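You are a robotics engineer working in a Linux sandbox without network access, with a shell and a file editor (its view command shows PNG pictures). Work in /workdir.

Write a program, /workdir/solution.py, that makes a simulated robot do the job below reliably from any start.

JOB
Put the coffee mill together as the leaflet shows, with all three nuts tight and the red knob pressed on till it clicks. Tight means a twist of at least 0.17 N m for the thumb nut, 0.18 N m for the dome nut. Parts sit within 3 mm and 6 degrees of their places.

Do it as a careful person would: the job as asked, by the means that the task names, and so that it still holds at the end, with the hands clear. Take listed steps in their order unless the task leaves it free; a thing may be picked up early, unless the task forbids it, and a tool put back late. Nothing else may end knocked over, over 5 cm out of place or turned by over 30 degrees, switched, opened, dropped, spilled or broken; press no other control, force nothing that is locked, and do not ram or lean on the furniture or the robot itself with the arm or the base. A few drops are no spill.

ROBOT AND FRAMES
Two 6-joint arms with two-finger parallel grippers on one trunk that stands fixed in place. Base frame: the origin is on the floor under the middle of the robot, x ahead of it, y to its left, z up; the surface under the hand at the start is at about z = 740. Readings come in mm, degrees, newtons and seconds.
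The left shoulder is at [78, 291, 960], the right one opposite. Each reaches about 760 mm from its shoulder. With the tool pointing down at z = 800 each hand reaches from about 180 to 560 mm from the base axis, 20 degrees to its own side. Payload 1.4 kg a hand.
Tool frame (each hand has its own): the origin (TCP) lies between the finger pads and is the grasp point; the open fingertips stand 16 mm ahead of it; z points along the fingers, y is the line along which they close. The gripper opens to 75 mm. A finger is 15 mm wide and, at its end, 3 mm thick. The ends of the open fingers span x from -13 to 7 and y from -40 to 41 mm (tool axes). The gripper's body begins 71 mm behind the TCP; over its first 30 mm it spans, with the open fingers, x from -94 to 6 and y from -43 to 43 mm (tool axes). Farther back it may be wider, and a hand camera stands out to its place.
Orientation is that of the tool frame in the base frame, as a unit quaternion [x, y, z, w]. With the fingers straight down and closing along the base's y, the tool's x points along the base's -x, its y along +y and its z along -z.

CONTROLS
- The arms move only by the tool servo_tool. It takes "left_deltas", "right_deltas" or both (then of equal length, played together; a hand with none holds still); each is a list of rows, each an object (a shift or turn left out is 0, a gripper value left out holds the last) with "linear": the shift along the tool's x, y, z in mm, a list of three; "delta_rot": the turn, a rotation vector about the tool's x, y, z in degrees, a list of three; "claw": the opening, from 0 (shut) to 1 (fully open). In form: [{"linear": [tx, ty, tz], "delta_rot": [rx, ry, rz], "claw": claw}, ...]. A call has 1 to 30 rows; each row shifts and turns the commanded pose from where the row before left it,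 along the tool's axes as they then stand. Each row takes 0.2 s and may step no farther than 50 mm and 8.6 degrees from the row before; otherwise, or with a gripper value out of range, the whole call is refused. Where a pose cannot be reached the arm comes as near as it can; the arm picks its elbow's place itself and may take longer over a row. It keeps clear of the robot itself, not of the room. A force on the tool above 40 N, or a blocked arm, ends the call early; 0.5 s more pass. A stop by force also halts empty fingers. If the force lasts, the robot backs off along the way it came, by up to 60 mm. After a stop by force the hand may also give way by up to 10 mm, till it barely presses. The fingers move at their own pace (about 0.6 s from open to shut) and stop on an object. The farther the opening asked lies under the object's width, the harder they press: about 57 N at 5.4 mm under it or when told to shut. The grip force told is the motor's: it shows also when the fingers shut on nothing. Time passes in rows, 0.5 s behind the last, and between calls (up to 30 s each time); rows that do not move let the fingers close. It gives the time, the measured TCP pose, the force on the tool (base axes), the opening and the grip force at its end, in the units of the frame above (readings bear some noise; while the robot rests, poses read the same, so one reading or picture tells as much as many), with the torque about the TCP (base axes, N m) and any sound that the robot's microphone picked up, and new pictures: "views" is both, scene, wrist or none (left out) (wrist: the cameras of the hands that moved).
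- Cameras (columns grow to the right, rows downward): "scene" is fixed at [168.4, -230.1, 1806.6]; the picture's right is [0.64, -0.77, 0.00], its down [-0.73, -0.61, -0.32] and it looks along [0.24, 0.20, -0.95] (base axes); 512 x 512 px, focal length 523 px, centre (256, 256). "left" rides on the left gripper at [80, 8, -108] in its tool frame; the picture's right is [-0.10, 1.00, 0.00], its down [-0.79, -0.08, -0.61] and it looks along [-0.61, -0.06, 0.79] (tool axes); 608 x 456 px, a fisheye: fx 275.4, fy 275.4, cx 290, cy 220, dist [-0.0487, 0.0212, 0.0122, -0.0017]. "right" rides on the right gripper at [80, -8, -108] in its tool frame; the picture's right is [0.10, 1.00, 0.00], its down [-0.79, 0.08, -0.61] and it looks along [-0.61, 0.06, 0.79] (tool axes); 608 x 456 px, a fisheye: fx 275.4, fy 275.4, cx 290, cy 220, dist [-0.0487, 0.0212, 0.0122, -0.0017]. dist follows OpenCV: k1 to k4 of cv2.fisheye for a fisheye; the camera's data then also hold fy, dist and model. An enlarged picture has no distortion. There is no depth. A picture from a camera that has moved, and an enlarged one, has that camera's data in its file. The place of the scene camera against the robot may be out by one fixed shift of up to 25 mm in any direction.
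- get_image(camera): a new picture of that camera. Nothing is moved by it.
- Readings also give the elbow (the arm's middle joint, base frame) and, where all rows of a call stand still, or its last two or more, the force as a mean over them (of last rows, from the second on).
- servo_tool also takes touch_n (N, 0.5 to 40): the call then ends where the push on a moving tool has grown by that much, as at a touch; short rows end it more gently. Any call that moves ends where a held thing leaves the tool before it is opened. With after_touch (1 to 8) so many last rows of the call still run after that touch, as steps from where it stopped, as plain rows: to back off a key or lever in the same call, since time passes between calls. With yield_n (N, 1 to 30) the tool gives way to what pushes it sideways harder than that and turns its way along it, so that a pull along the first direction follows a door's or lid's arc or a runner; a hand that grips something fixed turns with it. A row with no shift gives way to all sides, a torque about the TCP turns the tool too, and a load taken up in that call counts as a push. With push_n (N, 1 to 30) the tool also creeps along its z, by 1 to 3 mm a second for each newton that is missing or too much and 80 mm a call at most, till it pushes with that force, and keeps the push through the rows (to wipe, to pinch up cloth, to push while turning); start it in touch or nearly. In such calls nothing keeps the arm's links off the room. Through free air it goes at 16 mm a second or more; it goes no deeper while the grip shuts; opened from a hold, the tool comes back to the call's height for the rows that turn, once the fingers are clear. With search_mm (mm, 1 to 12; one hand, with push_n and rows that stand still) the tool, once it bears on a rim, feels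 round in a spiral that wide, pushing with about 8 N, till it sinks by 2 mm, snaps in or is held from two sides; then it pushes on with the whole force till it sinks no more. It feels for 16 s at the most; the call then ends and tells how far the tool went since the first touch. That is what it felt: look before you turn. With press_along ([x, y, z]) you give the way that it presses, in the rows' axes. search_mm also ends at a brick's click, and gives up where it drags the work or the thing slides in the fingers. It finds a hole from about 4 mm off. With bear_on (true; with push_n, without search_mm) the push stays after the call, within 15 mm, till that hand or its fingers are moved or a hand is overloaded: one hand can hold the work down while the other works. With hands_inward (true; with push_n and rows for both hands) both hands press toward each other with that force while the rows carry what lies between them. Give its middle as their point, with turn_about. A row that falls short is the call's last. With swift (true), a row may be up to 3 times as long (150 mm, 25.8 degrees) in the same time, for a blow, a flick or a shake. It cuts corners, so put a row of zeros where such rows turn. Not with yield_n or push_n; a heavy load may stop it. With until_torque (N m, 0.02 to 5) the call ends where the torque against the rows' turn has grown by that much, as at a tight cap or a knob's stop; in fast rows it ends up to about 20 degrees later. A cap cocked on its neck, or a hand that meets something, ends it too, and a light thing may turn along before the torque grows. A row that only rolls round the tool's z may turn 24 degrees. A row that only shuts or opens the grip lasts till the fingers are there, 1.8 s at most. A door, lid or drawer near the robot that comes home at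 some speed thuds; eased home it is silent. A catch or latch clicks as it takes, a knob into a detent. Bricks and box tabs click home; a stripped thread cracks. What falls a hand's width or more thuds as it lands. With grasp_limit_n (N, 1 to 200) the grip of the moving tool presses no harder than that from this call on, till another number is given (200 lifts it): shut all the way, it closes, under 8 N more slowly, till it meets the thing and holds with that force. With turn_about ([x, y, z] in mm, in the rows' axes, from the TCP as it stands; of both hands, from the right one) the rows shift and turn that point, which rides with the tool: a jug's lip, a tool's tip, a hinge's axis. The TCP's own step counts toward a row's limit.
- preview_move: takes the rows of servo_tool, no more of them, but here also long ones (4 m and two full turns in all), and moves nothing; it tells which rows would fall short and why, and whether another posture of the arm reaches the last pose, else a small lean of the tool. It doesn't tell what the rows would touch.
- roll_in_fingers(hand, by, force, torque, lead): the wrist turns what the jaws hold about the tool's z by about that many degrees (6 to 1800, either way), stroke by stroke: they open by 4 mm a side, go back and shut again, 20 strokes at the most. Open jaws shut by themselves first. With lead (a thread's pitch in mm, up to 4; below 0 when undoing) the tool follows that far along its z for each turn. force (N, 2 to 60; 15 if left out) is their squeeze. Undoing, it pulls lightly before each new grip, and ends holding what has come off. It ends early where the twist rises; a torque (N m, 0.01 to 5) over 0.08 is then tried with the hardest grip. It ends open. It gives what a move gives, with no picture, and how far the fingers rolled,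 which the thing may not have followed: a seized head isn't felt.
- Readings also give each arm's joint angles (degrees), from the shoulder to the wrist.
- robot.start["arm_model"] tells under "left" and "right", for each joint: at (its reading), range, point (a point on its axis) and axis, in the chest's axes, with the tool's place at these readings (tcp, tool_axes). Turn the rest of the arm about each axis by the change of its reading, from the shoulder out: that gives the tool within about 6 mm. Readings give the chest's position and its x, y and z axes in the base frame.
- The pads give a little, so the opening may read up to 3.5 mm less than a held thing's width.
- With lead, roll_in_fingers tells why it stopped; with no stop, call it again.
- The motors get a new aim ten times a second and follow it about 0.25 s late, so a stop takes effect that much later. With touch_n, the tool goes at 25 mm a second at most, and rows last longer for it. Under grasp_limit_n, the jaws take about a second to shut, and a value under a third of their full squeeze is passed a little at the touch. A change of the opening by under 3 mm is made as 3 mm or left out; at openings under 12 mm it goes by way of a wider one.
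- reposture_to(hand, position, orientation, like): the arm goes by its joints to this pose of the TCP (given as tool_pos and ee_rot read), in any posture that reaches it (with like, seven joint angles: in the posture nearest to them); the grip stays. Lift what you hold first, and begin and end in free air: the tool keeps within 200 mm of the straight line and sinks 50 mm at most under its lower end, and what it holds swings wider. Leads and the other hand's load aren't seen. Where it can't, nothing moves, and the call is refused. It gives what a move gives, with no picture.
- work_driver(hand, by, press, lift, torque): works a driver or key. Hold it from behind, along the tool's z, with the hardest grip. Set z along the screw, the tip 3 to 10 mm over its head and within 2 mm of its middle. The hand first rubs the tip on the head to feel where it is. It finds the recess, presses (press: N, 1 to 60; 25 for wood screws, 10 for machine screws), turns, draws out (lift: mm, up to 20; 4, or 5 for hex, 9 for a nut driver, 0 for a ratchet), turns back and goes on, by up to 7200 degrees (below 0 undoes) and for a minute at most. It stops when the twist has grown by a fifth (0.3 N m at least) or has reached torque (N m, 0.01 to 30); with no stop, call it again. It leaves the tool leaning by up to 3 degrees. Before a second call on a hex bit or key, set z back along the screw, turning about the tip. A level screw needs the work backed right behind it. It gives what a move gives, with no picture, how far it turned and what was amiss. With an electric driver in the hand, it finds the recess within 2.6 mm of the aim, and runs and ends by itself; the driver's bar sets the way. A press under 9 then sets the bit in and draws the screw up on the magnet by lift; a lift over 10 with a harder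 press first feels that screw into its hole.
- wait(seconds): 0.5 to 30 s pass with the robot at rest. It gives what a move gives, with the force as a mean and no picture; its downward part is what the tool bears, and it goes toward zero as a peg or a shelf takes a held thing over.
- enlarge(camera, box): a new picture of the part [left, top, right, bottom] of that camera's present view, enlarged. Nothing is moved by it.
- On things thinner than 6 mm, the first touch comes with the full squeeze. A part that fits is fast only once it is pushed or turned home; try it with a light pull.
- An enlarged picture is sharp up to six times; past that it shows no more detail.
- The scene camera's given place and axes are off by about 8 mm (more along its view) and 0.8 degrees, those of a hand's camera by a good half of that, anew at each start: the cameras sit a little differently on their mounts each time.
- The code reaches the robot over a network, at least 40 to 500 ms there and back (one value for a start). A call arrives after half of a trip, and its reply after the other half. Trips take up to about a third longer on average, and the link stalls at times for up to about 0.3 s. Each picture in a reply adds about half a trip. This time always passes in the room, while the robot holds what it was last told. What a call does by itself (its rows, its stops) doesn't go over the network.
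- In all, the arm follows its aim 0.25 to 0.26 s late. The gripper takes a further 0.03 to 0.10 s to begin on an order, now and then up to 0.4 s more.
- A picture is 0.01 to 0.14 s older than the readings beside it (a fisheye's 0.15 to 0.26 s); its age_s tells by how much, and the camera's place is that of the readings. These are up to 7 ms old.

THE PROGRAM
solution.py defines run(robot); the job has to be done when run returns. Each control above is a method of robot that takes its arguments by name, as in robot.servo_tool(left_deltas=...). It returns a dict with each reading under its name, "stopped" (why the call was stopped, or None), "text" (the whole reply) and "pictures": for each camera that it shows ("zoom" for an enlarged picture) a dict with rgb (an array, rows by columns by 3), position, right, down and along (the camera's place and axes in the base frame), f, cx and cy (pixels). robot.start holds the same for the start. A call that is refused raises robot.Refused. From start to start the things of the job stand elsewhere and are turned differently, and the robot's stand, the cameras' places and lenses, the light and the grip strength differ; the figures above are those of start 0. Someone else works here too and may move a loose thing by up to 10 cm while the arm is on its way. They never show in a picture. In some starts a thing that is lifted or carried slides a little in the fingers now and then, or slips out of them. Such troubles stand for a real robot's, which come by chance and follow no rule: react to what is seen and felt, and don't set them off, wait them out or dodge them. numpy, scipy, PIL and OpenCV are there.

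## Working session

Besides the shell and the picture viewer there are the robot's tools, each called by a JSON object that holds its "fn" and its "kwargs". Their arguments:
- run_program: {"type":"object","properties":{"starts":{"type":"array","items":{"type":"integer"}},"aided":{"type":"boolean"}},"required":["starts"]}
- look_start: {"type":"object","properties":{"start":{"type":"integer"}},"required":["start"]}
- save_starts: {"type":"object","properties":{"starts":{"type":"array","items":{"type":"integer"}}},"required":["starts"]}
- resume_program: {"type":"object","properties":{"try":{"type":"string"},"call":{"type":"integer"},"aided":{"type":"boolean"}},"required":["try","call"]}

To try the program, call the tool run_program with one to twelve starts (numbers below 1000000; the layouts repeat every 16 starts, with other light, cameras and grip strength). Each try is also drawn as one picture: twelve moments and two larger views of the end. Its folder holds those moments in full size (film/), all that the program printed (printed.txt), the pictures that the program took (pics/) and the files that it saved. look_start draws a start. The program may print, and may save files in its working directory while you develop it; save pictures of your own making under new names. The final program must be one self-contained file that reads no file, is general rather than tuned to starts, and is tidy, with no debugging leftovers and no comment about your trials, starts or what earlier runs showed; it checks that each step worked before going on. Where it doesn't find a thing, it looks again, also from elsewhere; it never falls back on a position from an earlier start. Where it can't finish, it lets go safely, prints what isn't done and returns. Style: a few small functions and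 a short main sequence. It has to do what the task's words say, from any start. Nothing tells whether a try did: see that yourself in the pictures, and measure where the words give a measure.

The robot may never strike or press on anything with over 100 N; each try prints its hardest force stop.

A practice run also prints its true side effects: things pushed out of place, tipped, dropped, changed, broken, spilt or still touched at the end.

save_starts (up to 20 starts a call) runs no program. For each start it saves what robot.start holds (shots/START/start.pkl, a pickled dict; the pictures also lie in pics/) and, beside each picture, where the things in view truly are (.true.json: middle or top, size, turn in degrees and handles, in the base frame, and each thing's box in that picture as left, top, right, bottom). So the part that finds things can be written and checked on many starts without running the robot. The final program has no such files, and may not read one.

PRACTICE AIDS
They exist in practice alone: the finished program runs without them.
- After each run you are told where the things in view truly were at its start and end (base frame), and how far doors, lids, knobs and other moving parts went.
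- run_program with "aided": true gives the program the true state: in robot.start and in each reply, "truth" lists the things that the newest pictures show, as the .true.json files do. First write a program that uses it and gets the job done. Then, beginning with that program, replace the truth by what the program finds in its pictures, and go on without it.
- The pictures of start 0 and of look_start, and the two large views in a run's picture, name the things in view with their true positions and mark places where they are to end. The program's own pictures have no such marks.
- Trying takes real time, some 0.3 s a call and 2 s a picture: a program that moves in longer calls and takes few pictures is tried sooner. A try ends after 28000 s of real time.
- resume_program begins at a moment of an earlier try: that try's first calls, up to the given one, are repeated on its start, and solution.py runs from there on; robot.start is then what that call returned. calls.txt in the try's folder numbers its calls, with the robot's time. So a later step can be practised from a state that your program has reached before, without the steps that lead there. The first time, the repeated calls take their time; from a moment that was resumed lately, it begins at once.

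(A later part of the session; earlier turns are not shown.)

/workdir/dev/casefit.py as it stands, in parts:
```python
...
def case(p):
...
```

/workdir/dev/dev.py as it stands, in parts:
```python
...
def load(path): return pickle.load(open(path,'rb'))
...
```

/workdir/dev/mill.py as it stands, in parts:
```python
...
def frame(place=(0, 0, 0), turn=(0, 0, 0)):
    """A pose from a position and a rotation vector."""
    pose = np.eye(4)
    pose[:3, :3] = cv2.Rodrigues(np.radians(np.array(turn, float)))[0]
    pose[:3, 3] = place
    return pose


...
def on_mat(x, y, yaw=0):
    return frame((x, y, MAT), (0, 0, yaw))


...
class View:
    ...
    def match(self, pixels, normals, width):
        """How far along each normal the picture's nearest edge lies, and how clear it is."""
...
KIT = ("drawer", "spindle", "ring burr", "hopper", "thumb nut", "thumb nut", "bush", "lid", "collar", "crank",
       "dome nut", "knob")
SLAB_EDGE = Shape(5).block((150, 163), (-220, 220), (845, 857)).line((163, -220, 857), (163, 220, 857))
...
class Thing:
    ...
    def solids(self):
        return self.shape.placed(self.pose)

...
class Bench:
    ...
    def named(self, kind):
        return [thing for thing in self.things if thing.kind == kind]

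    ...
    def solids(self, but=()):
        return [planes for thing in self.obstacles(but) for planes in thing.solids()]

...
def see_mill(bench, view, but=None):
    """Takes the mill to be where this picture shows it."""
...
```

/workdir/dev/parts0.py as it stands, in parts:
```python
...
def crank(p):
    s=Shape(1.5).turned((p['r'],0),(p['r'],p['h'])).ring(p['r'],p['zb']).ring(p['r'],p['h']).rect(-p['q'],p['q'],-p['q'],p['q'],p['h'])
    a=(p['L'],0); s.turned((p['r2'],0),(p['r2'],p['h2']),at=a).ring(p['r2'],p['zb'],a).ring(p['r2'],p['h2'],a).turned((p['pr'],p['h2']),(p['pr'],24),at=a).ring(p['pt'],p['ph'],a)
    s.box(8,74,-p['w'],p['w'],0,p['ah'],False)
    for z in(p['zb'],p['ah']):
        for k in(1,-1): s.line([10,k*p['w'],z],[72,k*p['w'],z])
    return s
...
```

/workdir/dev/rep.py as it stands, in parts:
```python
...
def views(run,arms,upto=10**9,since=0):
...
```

```bash
cd /workdir/dev; cat > ck.py <<'E'
from rep import *
import re
out={}
for run,a,b_ in (('040_start53',919,1100),('040_start51',1204,1334),('040_start51',1365,1528),('040_start58',1030,1150),('040_start48',900,983),('040_start57',1000,1086)):
    n0,b=load(f'/workdir/runs/{run}/11.pkl')
    rows=[(int(m[1]),float(m[2])) for l in open(f'/workdir/runs/{run}/log.txt') if (m:=re.match(r'\[(\d+)\] base crank.* (\S+)$',l.strip()))]
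    rows=[r for r in rows if a<=r[0]<=b_ and abs(r[1])<6]
    V=views(run,b.arms,b_,a); got=[]
    for n,yaw in rows:
        v=V[n]; crank=b.named('crank')[0]; crank.local=frame((0,0,172),(0,0,yaw))
        knob=b.named('knob')[0]; knob.put(on_mat(900,900))
        try: see_mill(b,v); see_mill(b,v)
        except Failed: continue
        back=inv(b.case.pose); v.screens=[p@b.case.pose for p in v.screens]; v.camera=back@v.camera; v.arm=None
        got.append((n,yaw,v))
    others=[p@b.case.pose for p in b.solids([b.named('crank')[0],b.named('dome nut')[0],knob])]
    out[run,a]=got,others
    print(run,len(got),b.named('dome nut')[0].local[:3,3],b.named('collar')[0].local[:3,3])
pickle.dump(out,open('ck.pkl','wb'))
E
time python ck.py
```

```text
[0] refit mill #1 found 0.82 moved [ 0.2  0.4 -2.2  0.5 -0.5 -0. ] at [ 347.9 -107.   737.5] lean 0.8
[0] refit mill #2 found 0.87 moved [ 1.3 -0.5  2.2  0.3 -0.7 -0.2] at [ 347.7 -109.2  739.7] lean 0.2
[0] refit mill #3 found 0.84 moved [-0.4  1.6  0.1  0.1 -0.2 -0.3] at [ 349.5 -109.1  739.8] lean 0.2
[0] refit mill #4 found 0.87 moved [ 0.1 -0.1  0.1 -0.1  0.1  0. ] at [ 349.3 -109.   739.8] lean 0.2
[0] refit mill #5 found 0.86 moved [-2.5 -1.   0.4  0.   0.1  0.4] at [ 348.5 -106.3  740.2] lean 0.1
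[0] refit mill #6 found 0.89 moved [ 0.1  0.1 -0.   0.1  0.1 -0. ] at [ 348.7 -106.2  740.2] lean 0.2
[0] refit mill #7 found 0.88 moved [ 1.1 -0.5 -0.2 -0.2 -0.1  0. ] at [ 348.  -107.4  740. ] lean 0.2
[0] refit mill #8 found 0.88 moved [-0.   0.  -0.  -0.1 -0.   0. ] at [ 347.9 -107.4  740. ] lean 0.2
[0] refit mill #9 found 0.87 moved [-0.   0.4  0.4  0.2 -0.1 -0.1] at [ 348.6 -107.6  740.3] lean 0.2
[0] refit mill #10 found 0.85 moved [ 0.  -0.1  0.1 -0.1  0.   0. ] at [ 348.4 -107.6  740.4] lean 0.2
[0] refit mill #11 found 0.85 moved [-0.1  0.5  0.1  0.3  0.   0.1] at [ 349.3 -107.5  740.6] lean 0.2
[0] refit mill #12 found 0.85 moved [ 0.1 -0.1  0.1 -0.1  0.   0. ] at [ 349.  -107.5  740.7] lean 0.1
[0] refit mill #13 found 0.87 moved [-0.5  0.2 -0.3  0.  -0.1 -0.2] at [ 349.3 -107.1  740.4] lean 0.2
[0] refit mill #14 found 0.85 moved [ 0.  -0.1  0.1 -0.1  0.   0. ] at [ 349.  -107.1  740.5] lean 0.1
[0] refit mill #15 found 0.84 moved [ 0.6 -0.8 -0.1 -0.1 -0.   0.2] at [ 348.1 -107.7  740.4] lean 0.2
[0] refit mill #16 found 0.84 moved [-0.   0.1 -0.1  0.1 -0.  -0.1] at [ 348.3 -107.7  740.3] lean 0.2
[0] refit mill #17 found 0.86 moved [-0.2  0.4 -0.2  0.   0.  -0.1] at [ 348.7 -107.5  740.1] lean 0.2
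[0] refit mill #18 found 0.86 moved [ 0.  -0.1  0.  -0.1  0.   0. ] at [ 348.5 -107.5  740.2] lean 0.2
[0] refit mill #19 found 0.86 moved [ 2.5 -0.5 -1.1  0.   0.2 -0.1] at [ 348.  -109.8  739.1] lean 0.1
[0] refit mill #20 found 0.90 moved [-0.  0. -0.  0.  0. -0.] at [ 348.  -109.8  739.1] lean 0.1
[0] refit mill #21 found 0.79 moved [-0.4  0.5  1.2 -0.3 -0.7  0. ] at [ 348.2 -110.2  740.3] lean 0.7
[0] refit mill #22 found 0.78 moved [ 0.  -0.1 -0.1 -0.1 -0.1  0. ] at [ 348.  -110.3  740.2] lean 0.8
[0] refit mill #23 found 0.78 moved [-0.8  0.2  0.  -0.  -0.   0.3] at [ 348.2 -109.6  740.2] lean 0.9
[0] refit mill #24 found 0.77 moved [-0. -0. -0. -0. -0.  0.] at [ 348.2 -109.6  740.2] lean 0.9
[0] refit mill #25 found 0.76 moved [ 0.1 -0.3 -0.2 -0.1 -0.   0. ] at [ 347.8 -109.6  740. ] lean 0.9
[0] refit mill #26 found 0.76 moved [-0. -0. -0. -0. -0.  0.] at [ 347.8 -109.6  740. ] lean 1.0
[0] refit mill #27 found 0.78 moved [-0.9 -0.2  0.4  0.   0.2 -0.1] at [ 347.6 -108.5  740.3] lean 0.8
[0] refit mill #28 found 0.77 moved [ 0.  -0.   0.1 -0.   0.   0. ] at [ 347.6 -108.4  740.4] lean 0.8
[0] refit mill #29 found 0.76 moved [-0.8 -0.9  0.   0.1 -0.   0.1] at [ 346.8 -107.6  740.4] lean 0.8
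[0] refit mill #30 found 0.76 moved [-0. -0. -0. -0.  0.  0.] at [ 346.7 -107.6  740.4] lean 0.8
[0] refit mill #31 found 0.76 moved [ 0.1  0.  -0.1 -0.   0.   0.1] at [ 346.7 -107.7  740.3] lean 0.8
[0] refit mill #32 found 0.76 moved [ 0. -0. -0. -0. -0.  0.] at [ 346.7 -107.7  740.3] lean 0.8
[0] refit mill #33 found 0.86 moved [ 0.8 -0.7 -0.9  0.4  0.2 -0.3] at [ 346.4 -108.2  739.4] lean 0.4
[0] refit mill #34 found 0.88 moved [ 0.   0.   0.1 -0.   0.   0. ] at [ 346.4 -108.2  739.5] lean 0.4
[0] refit mill #35 found 0.84 moved [-0.9  3.   0.4  0.2  0.4 -0.4] at [ 349.7 -107.   739.9] lean 0.1
[0] refit mill #36 found 0.87 moved [-0.   0.  -0.1  0.1  0.  -0. ] at [ 349.8 -106.9  739.9] lean 0.2
[0] refit mill #37 found 0.88 moved [-0.2 -0.2  0.2  0.1 -0.1  0.1] at [ 349.7 -106.9  740. ] lean 0.2
[0] refit mill #38 found 0.87 moved [ 0.  0. -0.  0. -0. -0.] at [ 349.7 -106.9  740. ] lean 0.2
040_start53 19 [ -0.36   0.18 183.6 ] [  0.15  -0.8  161.31]
[0] refit mill #39 found 0.78 moved [ 2.1 -0.3 -0.4 -0.4 -0.4 -0.1] at [ 385.8 -156.4  739.7] lean 0.5
[0] refit mill #40 found 0.79 moved [ 0. -0.  0. -0. -0.  0.] at [ 385.7 -156.4  739.7] lean 0.5
[0] refit mill #41 found 0.79 moved [-1.7  0.5  0.6  0.2 -0.2  0.2] at [ 387.3 -156.   740.3] lean 0.8
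[0] refit mill #42 found 0.81 moved [-0.   0.  -0.   0.1 -0.  -0. ] at [ 387.3 -156.1  740.2] lean 0.9
[0] refit mill #43 found 0.78 moved [ 0.1  0.9  0.1 -0.   0.  -0.2] at [ 387.9 -156.8  740.3] lean 0.8
[0] refit mill #44 found 0.79 moved [-0.  0. -0.  0. -0. -0.] at [ 387.9 -156.9  740.3] lean 0.9
[0] refit mill #45 found 0.79 moved [-0.5 -3.   0.2  0.2  0.   0.5] at [ 386.5 -154.4  740.5] lean 1.0
[0] refit mill #46 found 0.81 moved [-0.   0.  -0.1 -0.1 -0.   0.1] at [ 386.5 -154.4  740.5] lean 1.0
[0] refit mill #47 found 0.81 moved [-0.2  1.6 -0.7 -0.1  0.4 -0.3] at [ 387.8 -155.1  739.8] lean 0.6
[0] refit mill #48 found 0.82 moved [-0.3 -0.1 -0.2 -0.   0.2 -0.1] at [ 388.1 -154.6  739.5] lean 0.5
[0] refit mill #49 found 0.83 moved [ 0.1 -0.4  0.  -0.  -0.   0.2] at [ 387.7 -154.3  739.6] lean 0.5
[0] refit mill #50 found 0.83 moved [-0. -0. -0. -0.  0. -0.] at [ 387.7 -154.3  739.5] lean 0.4
[0] refit mill #51 found 0.82 moved [ 0.3  0.2 -0.3 -0.1 -0.  -0.1] at [ 387.5 -154.6  739.3] lean 0.3
[0] refit mill #52 found 0.83 moved [ 0. -0.  0. -0. -0.  0.] at [ 387.5 -154.5  739.3] lean 0.3
[0] refit mill #53 found 0.81 moved [ 0.4  1.9  0.5 -0.1  0.  -0. ] at [ 388.4 -156.1  739.8] lean 0.2
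[0] refit mill #54 found 0.81 moved [ 0.  -0.  -0.1  0.1  0.  -0.1] at [ 388.4 -156.2  739.8] lean 0.3
[0] refit mill #55 found 0.84 moved [-1.  -1.8  0.7 -0.4  0.   0.2] at [ 387.7 -153.8  740.4] lean 0.2
[0] refit mill #56 found 0.85 moved [ 0.   0.1 -0.1 -0.1  0.   0. ] at [ 387.7 -153.7  740.3] lean 0.3
[0] refit mill #57 found 0.79 moved [ 0.4  1.8 -0.4  0.2  0.6 -0.3] at [ 389.4 -155.   739.9] lean 0.5
[0] refit mill #58 found 0.83 moved [-0.   0.  -0.   0.1  0.1 -0. ] at [ 389.6 -155.   739.9] lean 0.6
[0] refit mill #59 found 0.76 moved [-1.5 -2.3  1.1  0.1  0.2  0.3] at [ 389.5 -152.3  741. ] lean 0.8
[0] refit mill #60 found 0.80 moved [-0.  0. -0.  0.  0. -0.] at [ 389.6 -152.3  741. ] lean 0.8
[0] refit mill #61 found 0.81 moved [ 0.7 -0.3 -0.8 -0.1 -0.1  0.1] at [ 388.7 -152.5  740.2] lean 0.6
[0] refit mill #62 found 0.81 moved [ 0. -0. -0. -0. -0.  0.] at [ 388.6 -152.5  740.2] lean 0.6
[0] refit mill #63 found 0.78 moved [-0.1  1.6  0.4  0.   0.  -0.2] at [ 389.8 -153.7  740.5] lean 0.7
[0] refit mill #64 found 0.80 moved [-0. -0. -0. -0. -0.  0.] at [ 389.8 -153.7  740.5] lean 0.7
[0] refit mill #65 found 0.80 moved [ 0.5 -0.2 -0.5  0.  -0.1 -0.1] at [ 389.2 -153.9  740. ] lean 0.6
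[0] refit mill #66 found 0.80 moved [-0.  0. -0.  0. -0.  0.] at [ 389.2 -154.   740. ] lean 0.5
[0] refit mill #67 found 0.81 moved [ 0.   0.1  0.6 -0.  -0.3  0. ] at [ 388.9 -154.3  740.6] lean 0.2
[0] refit mill #68 found 0.80 moved [ 0.1 -0.   0.1 -0.1 -0.1 -0. ] at [ 388.7 -154.3  740.6] lean 0.1
[0] refit mill #69 found 0.80 moved [-0.3  0.   0.3 -0.1  0.   0.1] at [ 388.9 -154.1  740.9] lean 0.2
[0] refit mill #70 found 0.80 moved [ 0.  0.  0.  0.  0. -0.] at [ 388.9 -154.1  740.9] lean 0.2
[0] refit mill #71 found 0.82 moved [-0.2 -0.1 -0.7  0.2  0.5 -0. ] at [ 389.6 -153.6  740.2] lean 0.6
[0] refit mill #72 found 0.82 moved [ 0.  0.  0.  0.  0. -0.] at [ 389.7 -153.6  740.3] lean 0.7
040_start51 17 [ -0.06   0.05 183.92] [  0.43  -0.09 162.09]
[0] refit mill #73 found 0.85 moved [ 0.3  0.  -0.  -0.7 -0.2 -0.1] at [ 387.4 -155.2  740. ] lean 0.3
[0] refit mill #74 found 0.86 moved [ 0.  -0.1  0.  -0.2  0.   0.1] at [ 387.2 -155.   740. ] lean 0.3
[0] refit mill #75 found 0.86 moved [-0.2  1.9 -0.6  0.2  0.5 -0. ] at [ 389.2 -156.1  739.4] lean 0.3
[0] refit mill #76 found 0.87 moved [-0.   0.  -0.   0.2  0.1 -0.1] at [ 389.5 -156.2  739.4] lean 0.4
[0] refit mill #77 found 0.87 moved [-1.4 -1.5  0.4 -0.1  0.2 -0. ] at [ 389.7 -153.8  739.8] lean 0.6
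[0] refit mill #78 found 0.88 moved [-0. -0. -0. -0.  0.  0.] at [ 389.7 -153.8  739.8] lean 0.6
[0] refit mill #79 found 0.87 moved [ 0.3 -0.1 -0.1 -0.  -0.1  0.1] at [ 389.3 -153.9  739.7] lean 0.5
[0] refit mill #80 found 0.87 moved [-0. -0. -0. -0. -0. -0.] at [ 389.3 -153.9  739.7] lean 0.5
[0] refit mill #81 found 0.88 moved [-0.2 -1.2  0.4  0.1  0.   0.3] at [ 388.8 -153.   740. ] lean 0.6
[0] refit mill #82 found 0.88 moved [-0.  0.  0.  0. -0. -0.] at [ 388.9 -153.   740. ] lean 0.6
[0] refit mill #83 found 0.87 moved [ 0.1  1.   0.  -0.  -0.  -0.1] at [ 389.4 -153.9  740. ] lean 0.6
[0] refit mill #84 found 0.87 moved [-0.  -0.  -0.1  0.   0.  -0. ] at [ 389.4 -153.9  740. ] lean 0.6
[0] refit mill #85 found 0.88 moved [ 0.2 -0.  -0.2 -0.  -0.  -0.2] at [ 389.2 -154.   739.8] lean 0.6
[0] refit mill #86 found 0.88 moved [-0.  -0.  -0.1 -0.  -0.  -0. ] at [ 389.2 -153.9  739.7] lean 0.5
[0] refit mill #87 found 0.85 moved [-0.6 -0.9  0.8 -0.4 -0.4  0.3] at [ 388.4 -152.8  740.5] lean 0.2
[0] refit mill #88 found 0.87 moved [ 0.   0.  -0.  -0.1 -0.   0. ] at [ 388.4 -152.8  740.5] lean 0.2
[0] refit mill #89 found 0.79 moved [ 1.7  1.7 -0.3 -0.  -0.4 -0.5] at [ 387.8 -155.5  740.2] lean 0.4
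[0] refit mill #90 found 0.83 moved [ 0.  -0.   0.  -0.  -0.1  0. ] at [ 387.7 -155.5  740.2] lean 0.4
[0] refit mill #91 found 0.77 moved [-0.5 -1.6  0.7  0.2  0.   0.1] at [ 387.2 -154.2  741. ] lean 0.3
[0] refit mill #92 found 0.80 moved [-0.  -0.2 -0.  -0.2  0.   0.1] at [ 386.9 -153.8  741. ] lean 0.4
[0] refit mill #93 found 0.79 moved [ 0.3  1.6 -0.1 -0.   0.1 -0.2] at [ 387.8 -155.2  740.8] lean 0.4
[0] refit mill #94 found 0.81 moved [-0.1  0.1 -0.2 -0.1 -0.   0.1] at [ 387.8 -155.1  740.6] lean 0.4
[0] refit mill #95 found 0.78 moved [-0.6 -2.4 -0.2  0.2  0.   0.3] at [ 386.8 -153.1  740.4] lean 0.3
[0] refit mill #96 found 0.83 moved [ 0.  -0.1  0.1 -0.1 -0.   0.1] at [ 386.6 -152.9  740.5] lean 0.4
[0] refit mill #97 found 0.78 moved [ 0.6  2.1 -0.1 -0.1 -0.  -0.1] at [ 387.4 -154.8  740.4] lean 0.5
[0] refit mill #98 found 0.81 moved [-0.  -0.1  0.1  0.1 -0.   0. ] at [ 387.4 -154.8  740.5] lean 0.5
[0] refit mill #99 found 0.78 moved [-0.7 -2.8  0.9 -0.2  0.1  0.3] at [ 386.  -151.9  741.4] lean 0.6
[0] refit mill #100 found 0.82 moved [-0.1  0.2 -0.3  0.2 -0.  -0. ] at [ 386.3 -152.2  741.2] lean 0.4
[0] refit mill #101 found 0.79 moved [ 1.4  2.8 -0.3  0.  -0.2 -0.6] at [ 386.9 -155.4  740.8] lean 0.5
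[0] refit mill #102 found 0.82 moved [ 0.  -0.1  0.1 -0.1 -0.  -0. ] at [ 386.8 -155.3  740.9] lean 0.6
[0] refit mill #103 found 0.79 moved [-0.5 -2.1  0.5 -0.2  0.1  0.4] at [ 385.7 -153.1  741.4] lean 0.7
[0] refit mill #104 found 0.81 moved [-0.   0.  -0.2 -0.1  0.  -0. ] at [ 385.8 -153.   741.2] lean 0.7
[0] refit mill #105 found 0.84 moved [ 0.   1.  -0.3  0.2 -0.3  0. ] at [ 386.3 -154.2  740.9] lean 0.8
[0] refit mill #106 found 0.84 moved [-0.   0.1 -0.1  0.1 -0.  -0. ] at [ 386.4 -154.4  740.8] lean 0.7
[0] refit mill #107 found 0.86 moved [-0.1  2.5 -0.2  0.8  0.2 -0.4] at [ 388.9 -156.7  740.6] lean 0.6
[0] refit mill #108 found 0.86 moved [ 0.   0.   0.1  0.   0.  -0. ] at [ 389.  -156.8  740.6] lean 0.6
[0] refit mill #109 found 0.86 moved [-0.1 -1.  -0.5 -0.1  0.   0.1] at [ 388.4 -155.8  740.1] lean 0.6
[0] refit mill #110 found 0.85 moved [-0.  -0.  -0.1  0.   0.   0. ] at [ 388.4 -155.8  740.1] lean 0.6
[0] refit mill #111 found 0.85 moved [ 0.2 -0.7 -0.4 -0.  -0.1  0.2] at [ 387.7 -155.5  739.6] lean 0.6
[0] refit mill #112 found 0.85 moved [-0.  -0.  -0.1  0.  -0.   0. ] at [ 387.7 -155.6  739.5] lean 0.7
[0] refit mill #113 found 0.84 moved [ 0.  -0.3  0.2  0.  -0.   0. ] at [ 387.4 -155.3  739.7] lean 0.7
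[0] refit mill #114 found 0.83 moved [-0. -0. -0.  0.  0.  0.] at [ 387.5 -155.3  739.7] lean 0.7
[0] refit mill #115 found 0.83 moved [ 0.1  0.  -0.1  0.2  0.1  0.1] at [ 387.7 -155.5  739.6] lean 0.8
[0] refit mill #116 found 0.83 moved [ 0.  -0.1 -0.2  0.   0.   0. ] at [ 387.7 -155.5  739.4] lean 0.8
040_start51 22 [ -0.06   0.05 183.92] [  0.43  -0.09 162.09]
[0] refit mill #117 found 0.78 moved [ 0.7  3.2  0.3  0.1  0.1 -0.4] at [371.8 139.2 740.4] lean 0.1
[0] refit mill #118 found 0.82 moved [ 0. -0.  0.  0.  0. -0.] at [371.8 139.2 740.5] lean 0.1
[0] refit mill #119 found 0.81 moved [-0.1 -0.   0.5 -0.   0.1  0.1] at [372.  139.2 741. ] lean 0.1
[0] refit mill #120 found 0.81 moved [ 0.  0.  0.  0. -0. -0.] at [372.  139.2 741. ] lean 0.1
[0] refit mill #121 found 0.84 moved [ 0.1 -1.3 -0.4 -0.2 -0.1  0.3] at [371.3 140.6 740.6] lean 0.1
[0] refit mill #122 found 0.83 moved [ 0.  0.  0. -0.  0.  0.] at [371.3 140.6 740.6] lean 0.1
[0] refit mill #123 found 0.85 moved [ 0.5  0.4 -0.7  0.  -0.   0.1] at [370.8 140.  739.9] lean 0.1
[0] refit mill #124 found 0.85 moved [-0. -0. -0.  0.  0.  0.] at [370.8 140.1 739.9] lean 0.1
[0] refit mill #125 found 0.84 moved [-1.   0.7  0.7 -0.1  0.1 -0.1] at [372.1 139.8 740.6] lean 0.2
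[0] refit mill #126 found 0.85 moved [-0. -0.  0.  0. -0. -0.] at [372.1 139.8 740.6] lean 0.1
[0] refit mill #127 found 0.83 moved [ 0.3 -0.  -0.2  0.  -0.1 -0.1] at [371.7 139.7 740.4] lean 0.2
[0] refit mill #128 found 0.83 moved [ 0.3  0.4  0.4  0.2 -0.  -0.2] at [371.6 138.9 740.8] lean 0.1
[0] refit mill #129 found 0.89 moved [-1.1 -1.   0.5 -0.3  0.2 -0. ] at [372.5 140.6 741.3] lean 0.2
[0] refit mill #130 found 0.88 moved [-0.  -0.   0.  -0.1  0.   0. ] at [372.5 140.8 741.3] lean 0.3
[0] refit mill #131 found 0.89 moved [-0.5 -2.2 -0.2  0.1  0.1  0.1] at [372.3 143.  741.2] lean 0.3
[0] refit mill #132 found 0.92 moved [-0.  0. -0.  0.  0. -0.] at [372.4 142.9 741.2] lean 0.3
[0] refit mill #133 found 0.78 moved [ 1.   0.5 -0.6  0.1  0.1  0.1] at [371.6 142.  740.6] lean 0.3
[0] refit mill #134 found 0.92 moved [ 0.   0.  -0.   0.1  0.   0. ] at [371.7 141.9 740.5] lean 0.3
[0] refit mill #135 found 0.92 moved [0.  0.  0.3 0.1 0.  0. ] at [371.8 141.8 740.8] lean 0.3
[0] refit mill #136 found 0.92 moved [-0.   0.   0.   0.1  0.   0. ] at [371.8 141.8 740.8] lean 0.4
[0] refit mill #137 found 0.95 moved [-0.5 -0.7 -0.6  0.1  0.   0.1] at [372.1 142.5 740.2] lean 0.4
[0] refit mill #138 found 0.94 moved [ 0.   0.  -0.1  0.   0.  -0. ] at [372.2 142.5 740.2] lean 0.5
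040_start58 11 [ -0.15  -0.26 183.61] [  0.39  -0.03 161.1 ]
[0] refit mill #139 found 0.90 moved [-0.1 -0.6 -0.7 -0.3 -0.4 -0.1] at [303.  -33.4 740. ] lean 0.3
[0] refit mill #140 found 0.90 moved [-0.   0.2 -0.2  0.1 -0.  -0. ] at [303.3 -33.4 739.8] lean 0.2
[0] refit mill #141 found 0.88 moved [ 0.7  0.5 -0.1  0.1 -0.2 -0.1] at [304.  -34.2 739.7] lean 0.3
[0] refit mill #142 found 0.89 moved [ 0. -0.  0.  0. -0. -0.] at [304.  -34.2 739.7] lean 0.3
[0] refit mill #143 found 0.87 moved [-1.1 -0.4  0.8 -0.3  0.2  0. ] at [303.1 -33.1 740.5] lean 0.4
[0] refit mill #144 found 0.86 moved [-0.1  0.1 -0.1  0.1 -0.  -0.1] at [303.3 -33.  740.4] lean 0.3
[0] refit mill #145 found 0.89 moved [-0.3 -0.2  0.2  0.2  0.   0.1] at [303.3 -32.7 740.6] lean 0.1
[0] refit mill #146 found 0.89 moved [-0.  0. -0.  0. -0. -0.] at [303.3 -32.7 740.6] lean 0.1
[0] refit mill #147 found 0.86 moved [-0.7 -1.  -0.5 -0.1  0.1  0.2] at [302.1 -32.  740. ] lean 0.1
[0] refit mill #148 found 0.88 moved [-0.   0.1 -0.1  0.1 -0.  -0. ] at [302.2 -32.  740. ] lean 0.1
[0] refit mill #149 found 0.89 moved [ 1.2  0.8  0.4 -0.1 -0.1 -0.1] at [303.1 -33.1 740.3] lean 0.2
[0] refit mill #150 found 0.90 moved [ 0.  -0.1  0.1 -0.1  0.   0. ] at [302.9 -33.2 740.4] lean 0.3
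[0] refit mill #151 found 0.85 moved [-0.9 -1.  -0.1  0.1 -0.   0.1] at [301.8 -32.5 740.4] lean 0.2
[0] refit mill #152 found 0.83 moved [-0.   0.1 -0.   0.   0.  -0. ] at [301.9 -32.4 740.3] lean 0.1
[0] refit mill #153 found 0.87 moved [ 0.3  0.9  0.3  0.   0.2 -0. ] at [302.8 -32.4 740.6] lean 0.2
[0] refit mill #154 found 0.88 moved [ 0.1 -0.2  0.2 -0.1  0.   0. ] at [302.5 -32.5 740.8] lean 0.3
040_start48 8 [ -0.21   0.1  184.18] [  0.25  -0.07 162.44]
[0] refit mill #155 found 0.85 moved [ 1.  -0.9 -0.7  0.1  0.3 -0.2] at [288.5  37.1 738.6] lean 0.4
[0] refit mill #156 found 0.93 moved [-0.   0.  -0.  -0.   0.1 -0. ] at [288.4  37.3 738.6] lean 0.4
[0] refit mill #157 found 0.94 moved [-0.2  0.3  0.5 -0.1 -0.  -0.2] at [288.7  37.5 739.1] lean 0.4
[0] refit mill #158 found 0.94 moved [-0.  -0.   0.   0.   0.1  0. ] at [288.7  37.6 739.2] lean 0.5
[0] refit mill #159 found 0.88 moved [ 0.5 -0.5  0.4  0.2  0.1  0.3] at [288.4  37.3 739.6] lean 0.7
[0] refit mill #160 found 0.94 moved [-0.  0.  0.  0. -0.  0.] at [288.5  37.3 739.6] lean 0.7
[0] refit mill #161 found 0.79 moved [ 3.   1.7  0.  -0.3 -0.7 -0.3] at [289.8  33.4 739.6] lean 0.3
[0] refit mill #162 found 0.83 moved [ 0.1 -0.   0.  -0.1 -0.1  0. ] at [289.7  33.2 739.6] lean 0.3
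[0] refit mill #163 found 0.83 moved [-0.9 -0.1 -0.1  0.   0.1 -0.1] at [289.6  34.3 739.5] lean 0.2
[0] refit mill #164 found 0.82 moved [-0. -0. -0.  0.  0.  0.] at [289.6  34.3 739.5] lean 0.2
[0] refit mill #165 found 0.80 moved [ 0.1 -3.8 -2.8 -0.3 -0.6  0.8] at [285.4  33.6 736.7] lean 0.7
[0] refit mill #166 found 0.84 moved [-0.1  0.1 -0.1 -0.   0.  -0. ] at [285.5  33.7 736.6] lean 0.7
[0] refit mill #167 found 0.77 moved [ 0.1  1.4  3.1  0.1  0.1 -0.3] at [287.   33.7 739.7] lean 0.6
[0] refit mill #168 found 0.83 moved [ 0.   0.   0.   0.   0.1 -0. ] at [287.   33.8 739.7] lean 0.5
040_start57 7 [  0.37   0.37 183.6 ] [  0.32   0.7  161.65]
real	0m53.222s
user	0m51.768s
sys	0m0.670s
```

```bash
cd /workdir; wc -l src/*.py; cat src/j_fitting.py
```

```text
   162 src/a_geometry.py
   291 src/b_vision.py
   105 src/c_parts.py
   219 src/d_arm.py
    60 src/e_calibration.py
   187 src/f_world.py
    74 src/g_survey.py
   218 src/h_finding.py
   348 src/i_handling.py
   215 src/j_fitting.py
   186 src/k_screwing.py
   194 src/l_case.py
   184 src/m_crank.py
   135 src/z_main.py
  2578 total
# ---------------------------------------------------------------- fitting the parts

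# kind: what it is fitted to, its seat's height on that, the heights over the seat at which it meets something,
# how much its turn matters
SEATS = {
    "drawer": ("case", 13.8, [105.6], 0.8), "spindle": ("case", 79, [11], 0), "ring burr": ("case", 90, [10], 0.4),
    "hopper": ("case", 100, [60, 12], 1), "thumb nut": ("case", 102.5, [9.5], 0),
    "bush": ("spindle", 54.5, [58.5, 8.5], 0), "lid": ("spindle", 68, [14], 0), "collar": ("spindle", 82, [31], 0),
    "crank": ("spindle", 93, [20], 0.25), "dome nut": ("spindle", 104.6, [8.4], 0), "knob": ("crank", 8.2, [17.4], 0),
}
DRAWER_LEFT_OUT, HUB = 42, (0, 0, 5.3)


def drooping(pose):
    """The ways a crank can hang on its square."""
    return [pose @ about(HUB, (0, droop, 0)) for droop in (0, 3, 6)]


def sagging(pose, out):
    """The ways the drawer can hang when it is so far out."""
    return [pose @ about((0, out - 8, 0), (sag, 0, 0)) for sag in (range(0, 14, 2) if out > 40 else [0])]


def see_crank(bench, view, span=12):
    """Measures how the crank points and hangs, and by its hub where the spindle is; tells whether it was seen."""
    crank, spindle, clamped = bench.named("crank")[0], bench.named("spindle")[0], bool(bench.fitted("dome nut"))
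    shape, others = Shape().add(crank.shape), bench.solids([crank, *bench.fitted("knob")])
    for knob in bench.fitted("knob"):
        shape.add(knob.shape, knob.seat.local)
    holds = hinged(shape, HUB, within(0.8, (0.2, 0.2, 8) if clamped else (1, 2, 8)))

    def poses(turns):
        hubs = (bench.case.pose @ frame((0, 0, 172), (0, 0, heading(crank.local[:3, 0]) + by)) for by in turns)
        return [pose for hub in hubs for pose in drooping(hub)[:1 if clamped else None]]

    fits = [fit([view], shape, pose, holds, 1.5, others) for pose in poses([0])]
    if best(fits)[1] < 0.8 and not any(arm.busy for arm in bench.arms):
        guesses = likeliest(view, shape, poses(np.arange(-span, span, 1.5)), 4, others, 2)
        fits += [fit([view], shape, pose, holds, 1.5, others) for pose in guesses]
    pose, found = best(fits)
    log("base", Thing("crank", crank.pose, shape), view, pose, found, others, untwist(inv(poses([0])[0]) @ pose), heading((inv(bench.case.pose) @ pose)[:3, 0]))
    if found > 0.4:
        crank.put(pose, bench.case)
        spindle.local = shift(*apply(crank.local, HUB)[:2], 79)
    return found > 0.4


def see_spindle(bench, view):
    """Measures how the spindle leans."""
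    if bench.fitted("crank"):
        return see_crank(bench, view)
    spindle = bench.named("spindle")[0]
    others, holds = bench.solids([spindle]), hinged(spindle.shape, (0, 0, 10), within(0.3, (0.6, 0.6, 8)))
    pose, found, _ = fit([view], spindle.shape, spindle.pose, holds, 1.0, others)
    log("base", spindle, view, pose, found, others)
    if found > 0.4:
        spindle.put(pose, bench.case)


class Seat:
    """The place on the mill where a part belongs."""

    def __init__(self, bench, part, place):
        base, height, self.entries, self.keyed = SEATS[part.kind]
        self.bench, self.part, self.base = bench, part, bench.named(base)[0]
        self.local, self.axis = shift(*place, height), turn(x=90 * (part.kind == "drawer"))
        self.clear = self.entries[0] + (20 if part.kind == "drawer" else 12)
        if part.kind != "spindle" and not any(place):
            self.clear = 12 + SPINDLE_TIP + MAT - self.pose()[2, 3]

    def pose(self, height=0, x=0, y=0, yaw=0):
        """The part's pose so far from the seat."""
        return self.base.pose @ self.local @ self.axis @ frame((x, y, height), (0, 0, yaw)) @ inv(self.axis)

    def miss(self):
        return untwist(inv(self.pose() @ self.axis) @ self.part.pose @ self.axis)

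    def reached(self):
        """Tells whether the part was last seen on the seat."""
        miss = self.miss()
        return self.part.mounted() and norm(miss[:2]) < 3 and abs(miss[2]) < 4 and norm(miss[3:5]) < 9

    def centre_on(self, base):
        """Puts the seat on the axis of another part."""
        local = inv(base.pose) @ self.pose()
        self.base, self.local = base, frame((0, 0, local[2, 3]), (0, 0, heading(local[:3, 0])))

    def find(self, view):
        """Takes the seat to be where this picture shows it."""
        see_mill(self.bench, view, self.part)
        if self.base.kind in ("spindle", "crank"):
            see_spindle(self.bench, view)

    def see(self, view, span, enough=0.6):
        """Finds the part on its way to the seat, within a span of where it was."""
        part, bench, miss = self.part, self.bench, self.miss()
        self.find(view)
        aside = 2 if part.kind == "knob" else 0.7
        turns = 0.7 if part.kind == "drawer" else (2, 2, 5)
        holds = hinged(part.shape, (0, 0, 0), within((aside, aside, 3), turns, self.axis))
        others, was = bench.solids([part]), np.clip(miss[2], 0, self.clear)
        heights = np.arange(max(0, was - span), min(was + span, self.clear), 2)
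        guesses = [self.pose(height, yaw=miss[5]) for height in heights]
        if part.kind == "crank":
            turned = [guess @ turn(z=by) for guess, by in product(guesses, range(-10, 11, 2))]
            guesses = likeliest(view, part.shape, [pose for guess in turned for pose in drooping(guess)], 12, others)
        if part.kind == "drawer":
            guesses = [pose for height in heights for pose in sagging(self.pose(height), height)]
        pose, found = best(fit([view], part.shape, guess, holds, 1.5, others) for guess in guesses)
        if found < 0.6 and part.kind != "drawer":
            pose, found = best([(pose, found), seek(view, part.shape, guesses, 3, holds, others, 3)])
        log("mounted", part, view, pose, found, others, untwist(inv(self.pose()) @ pose))
        if found < enough:
            raise Lost(part, "is not on the mill")
        part.put(pose, self.base if part.kind == "knob" else bench.case)
        if part.kind in ("spindle", "hopper") and self.reached():
            stance = level(part.local) if part.kind == "hopper" else part.local
            part.local = above(stance, self.local[2, 3] - stance[2, 3])

    def watch(self, span, enough=0.6, aside=0):
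        """Takes a camera to the seat and looks for the part there."""
        place = apply(self.pose(), self.part.centre * (self.part.kind != "drawer"))
        self.see(self.bench.watch(place, 95, self.bench.carried(self.bench.case), aside), span, enough)


class Fitting:
    """Brings a part to its seat, by pictures that show them both."""

    def __init__(self, bench, part, yaws, place=(0, 0), usable=lambda grip: slant(grip.pose) < 50):
        """Fetches the part and holds it before the seat at this place, turned by one of the yaws."""
        seat, short = Seat(bench, part, place), DRAWER_LEFT_OUT * (part.kind == "drawer")
        goals, before = [seat.pose(short, yaw=yaw) for yaw in yaws], seat.pose()
        goal = fetch(bench, part, goals, (before @ seat.axis)[:3, 2] * (seat.clear - short), usable)
        seat.local = seat.local @ turn(z=heading((inv(before) @ goal)[:3, 0]))
        self.bench, self.part, self.arm, self.seat, part.seat = bench, part, part.carrier, seat, seat
        self.nose, self.weights = np.zeros(3), (1, 1, 0.3, 0.25, 0.25, 0.02 + seat.keyed)
        if part.kind == "drawer":
            self.nose, self.weights = np.array([0, seat.entries[0], 0]), (1, 1, 1, 0.6, 0.6, seat.keyed)
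        bench.travel(self.arm, self.hand(seat.clear))
        self.look()
        self.arm.settle(self.hand(seat.clear), 2)

    def hand(self, *offset):
        """The hand's pose that has the part so far from its seat."""
        return self.seat.pose(*offset) @ inv(self.part.local)

    def height(self):
        return self.seat.miss()[2]

    def look(self):
        view = self.arm.look(apply(self.part.pose, self.nose * 0.6), 80 + 0.4 * norm(self.nose))
        self.seat.find(view)
        if not see_held(self.bench, view, self.part):
            raise Failed(f"the {self.part.kind} is not in the fingers as it was")
        log("miss", self.seat.miss())

    def aim(self, height, tolerance):
        for _ in range(3):
            self.arm.settle(self.hand(height), tolerance, apply(self.part.local, self.nose), self.weights)
            self.look()
            if norm(self.arm.way(self.hand(height), apply(self.part.local, self.nose), self.weights)) < 1.5 * tolerance:
                break

    def lower(self, height, enough, radii=(1, 2, 3)):
        """Goes in toward a height, and feels round if the part catches; tells whether it got far enough."""
        self.arm.move(self.hand(height))
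        for radius in radii:
            log("lower", height, self.seat.miss())
            if self.height() < enough:
                return True
            lightly = max(height, self.height() - 4)
            self.arm.follow([self.arm.solve(self.hand(lightly, radius * np.cos(a), radius * np.sin(a)))
                             for a in np.radians(range(0, 405, 45))] + [self.arm.solve(self.hand(height))])
        log("lower", height, self.seat.miss())
        return self.height() < enough

    def enter(self, entry, depth=7):
        for _ in range(3):
            self.arm.move(self.hand(entry + 4))
            self.aim(entry + 3, 0.6)
            if self.lower(entry - depth, entry - depth / 2):
                return
        raise Failed(f"the {self.part.kind} does not go in")

    def slide(self, height):
        """Slides the part on till it is so far from its seat; tells whether it got there."""
        while self.height() > height + 16 and self.lower(self.height() - 14, self.height() - 10):
            pass
        return self.lower(height - 2, height + 2.5)

    def leave(self):
        """Lets go, draws the fingers clear and looks where the part is."""
        tips = apply(self.arm.pose, (0, 0, 16))[2] - MAT
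        over_spindle = norm(self.arm.pose[:2, 3] - self.bench.case.pose[:2, 3]) < 40
        let_go(self.arm, self.part, (0, 0, max(25, (SPINDLE_TIP + 12 - tips) * over_spindle)), self.bench.case)
        self.seat.see(self.arm.look(self.part.middle(), 40 + max(45, self.part.reach)), 15)


def seated(part):
    return part.seat is not None and part.seat.reached()


def mount(bench, part, yaws=ROUND):
    """Slides a part down to its seat."""
    if not seated(part):
        fitting = Fitting(bench, part, yaws)
        for entry in fitting.seat.entries:
            fitting.enter(entry)
            if part.kind == "bush":
                fitting.seat.centre_on(bench.named("hopper")[0])
                fitting.slide(14)
        fitting.slide(0)
        fitting.leave()
    if not seated(part):
        raise Failed(f"the {part.kind} is not on its seat")
```

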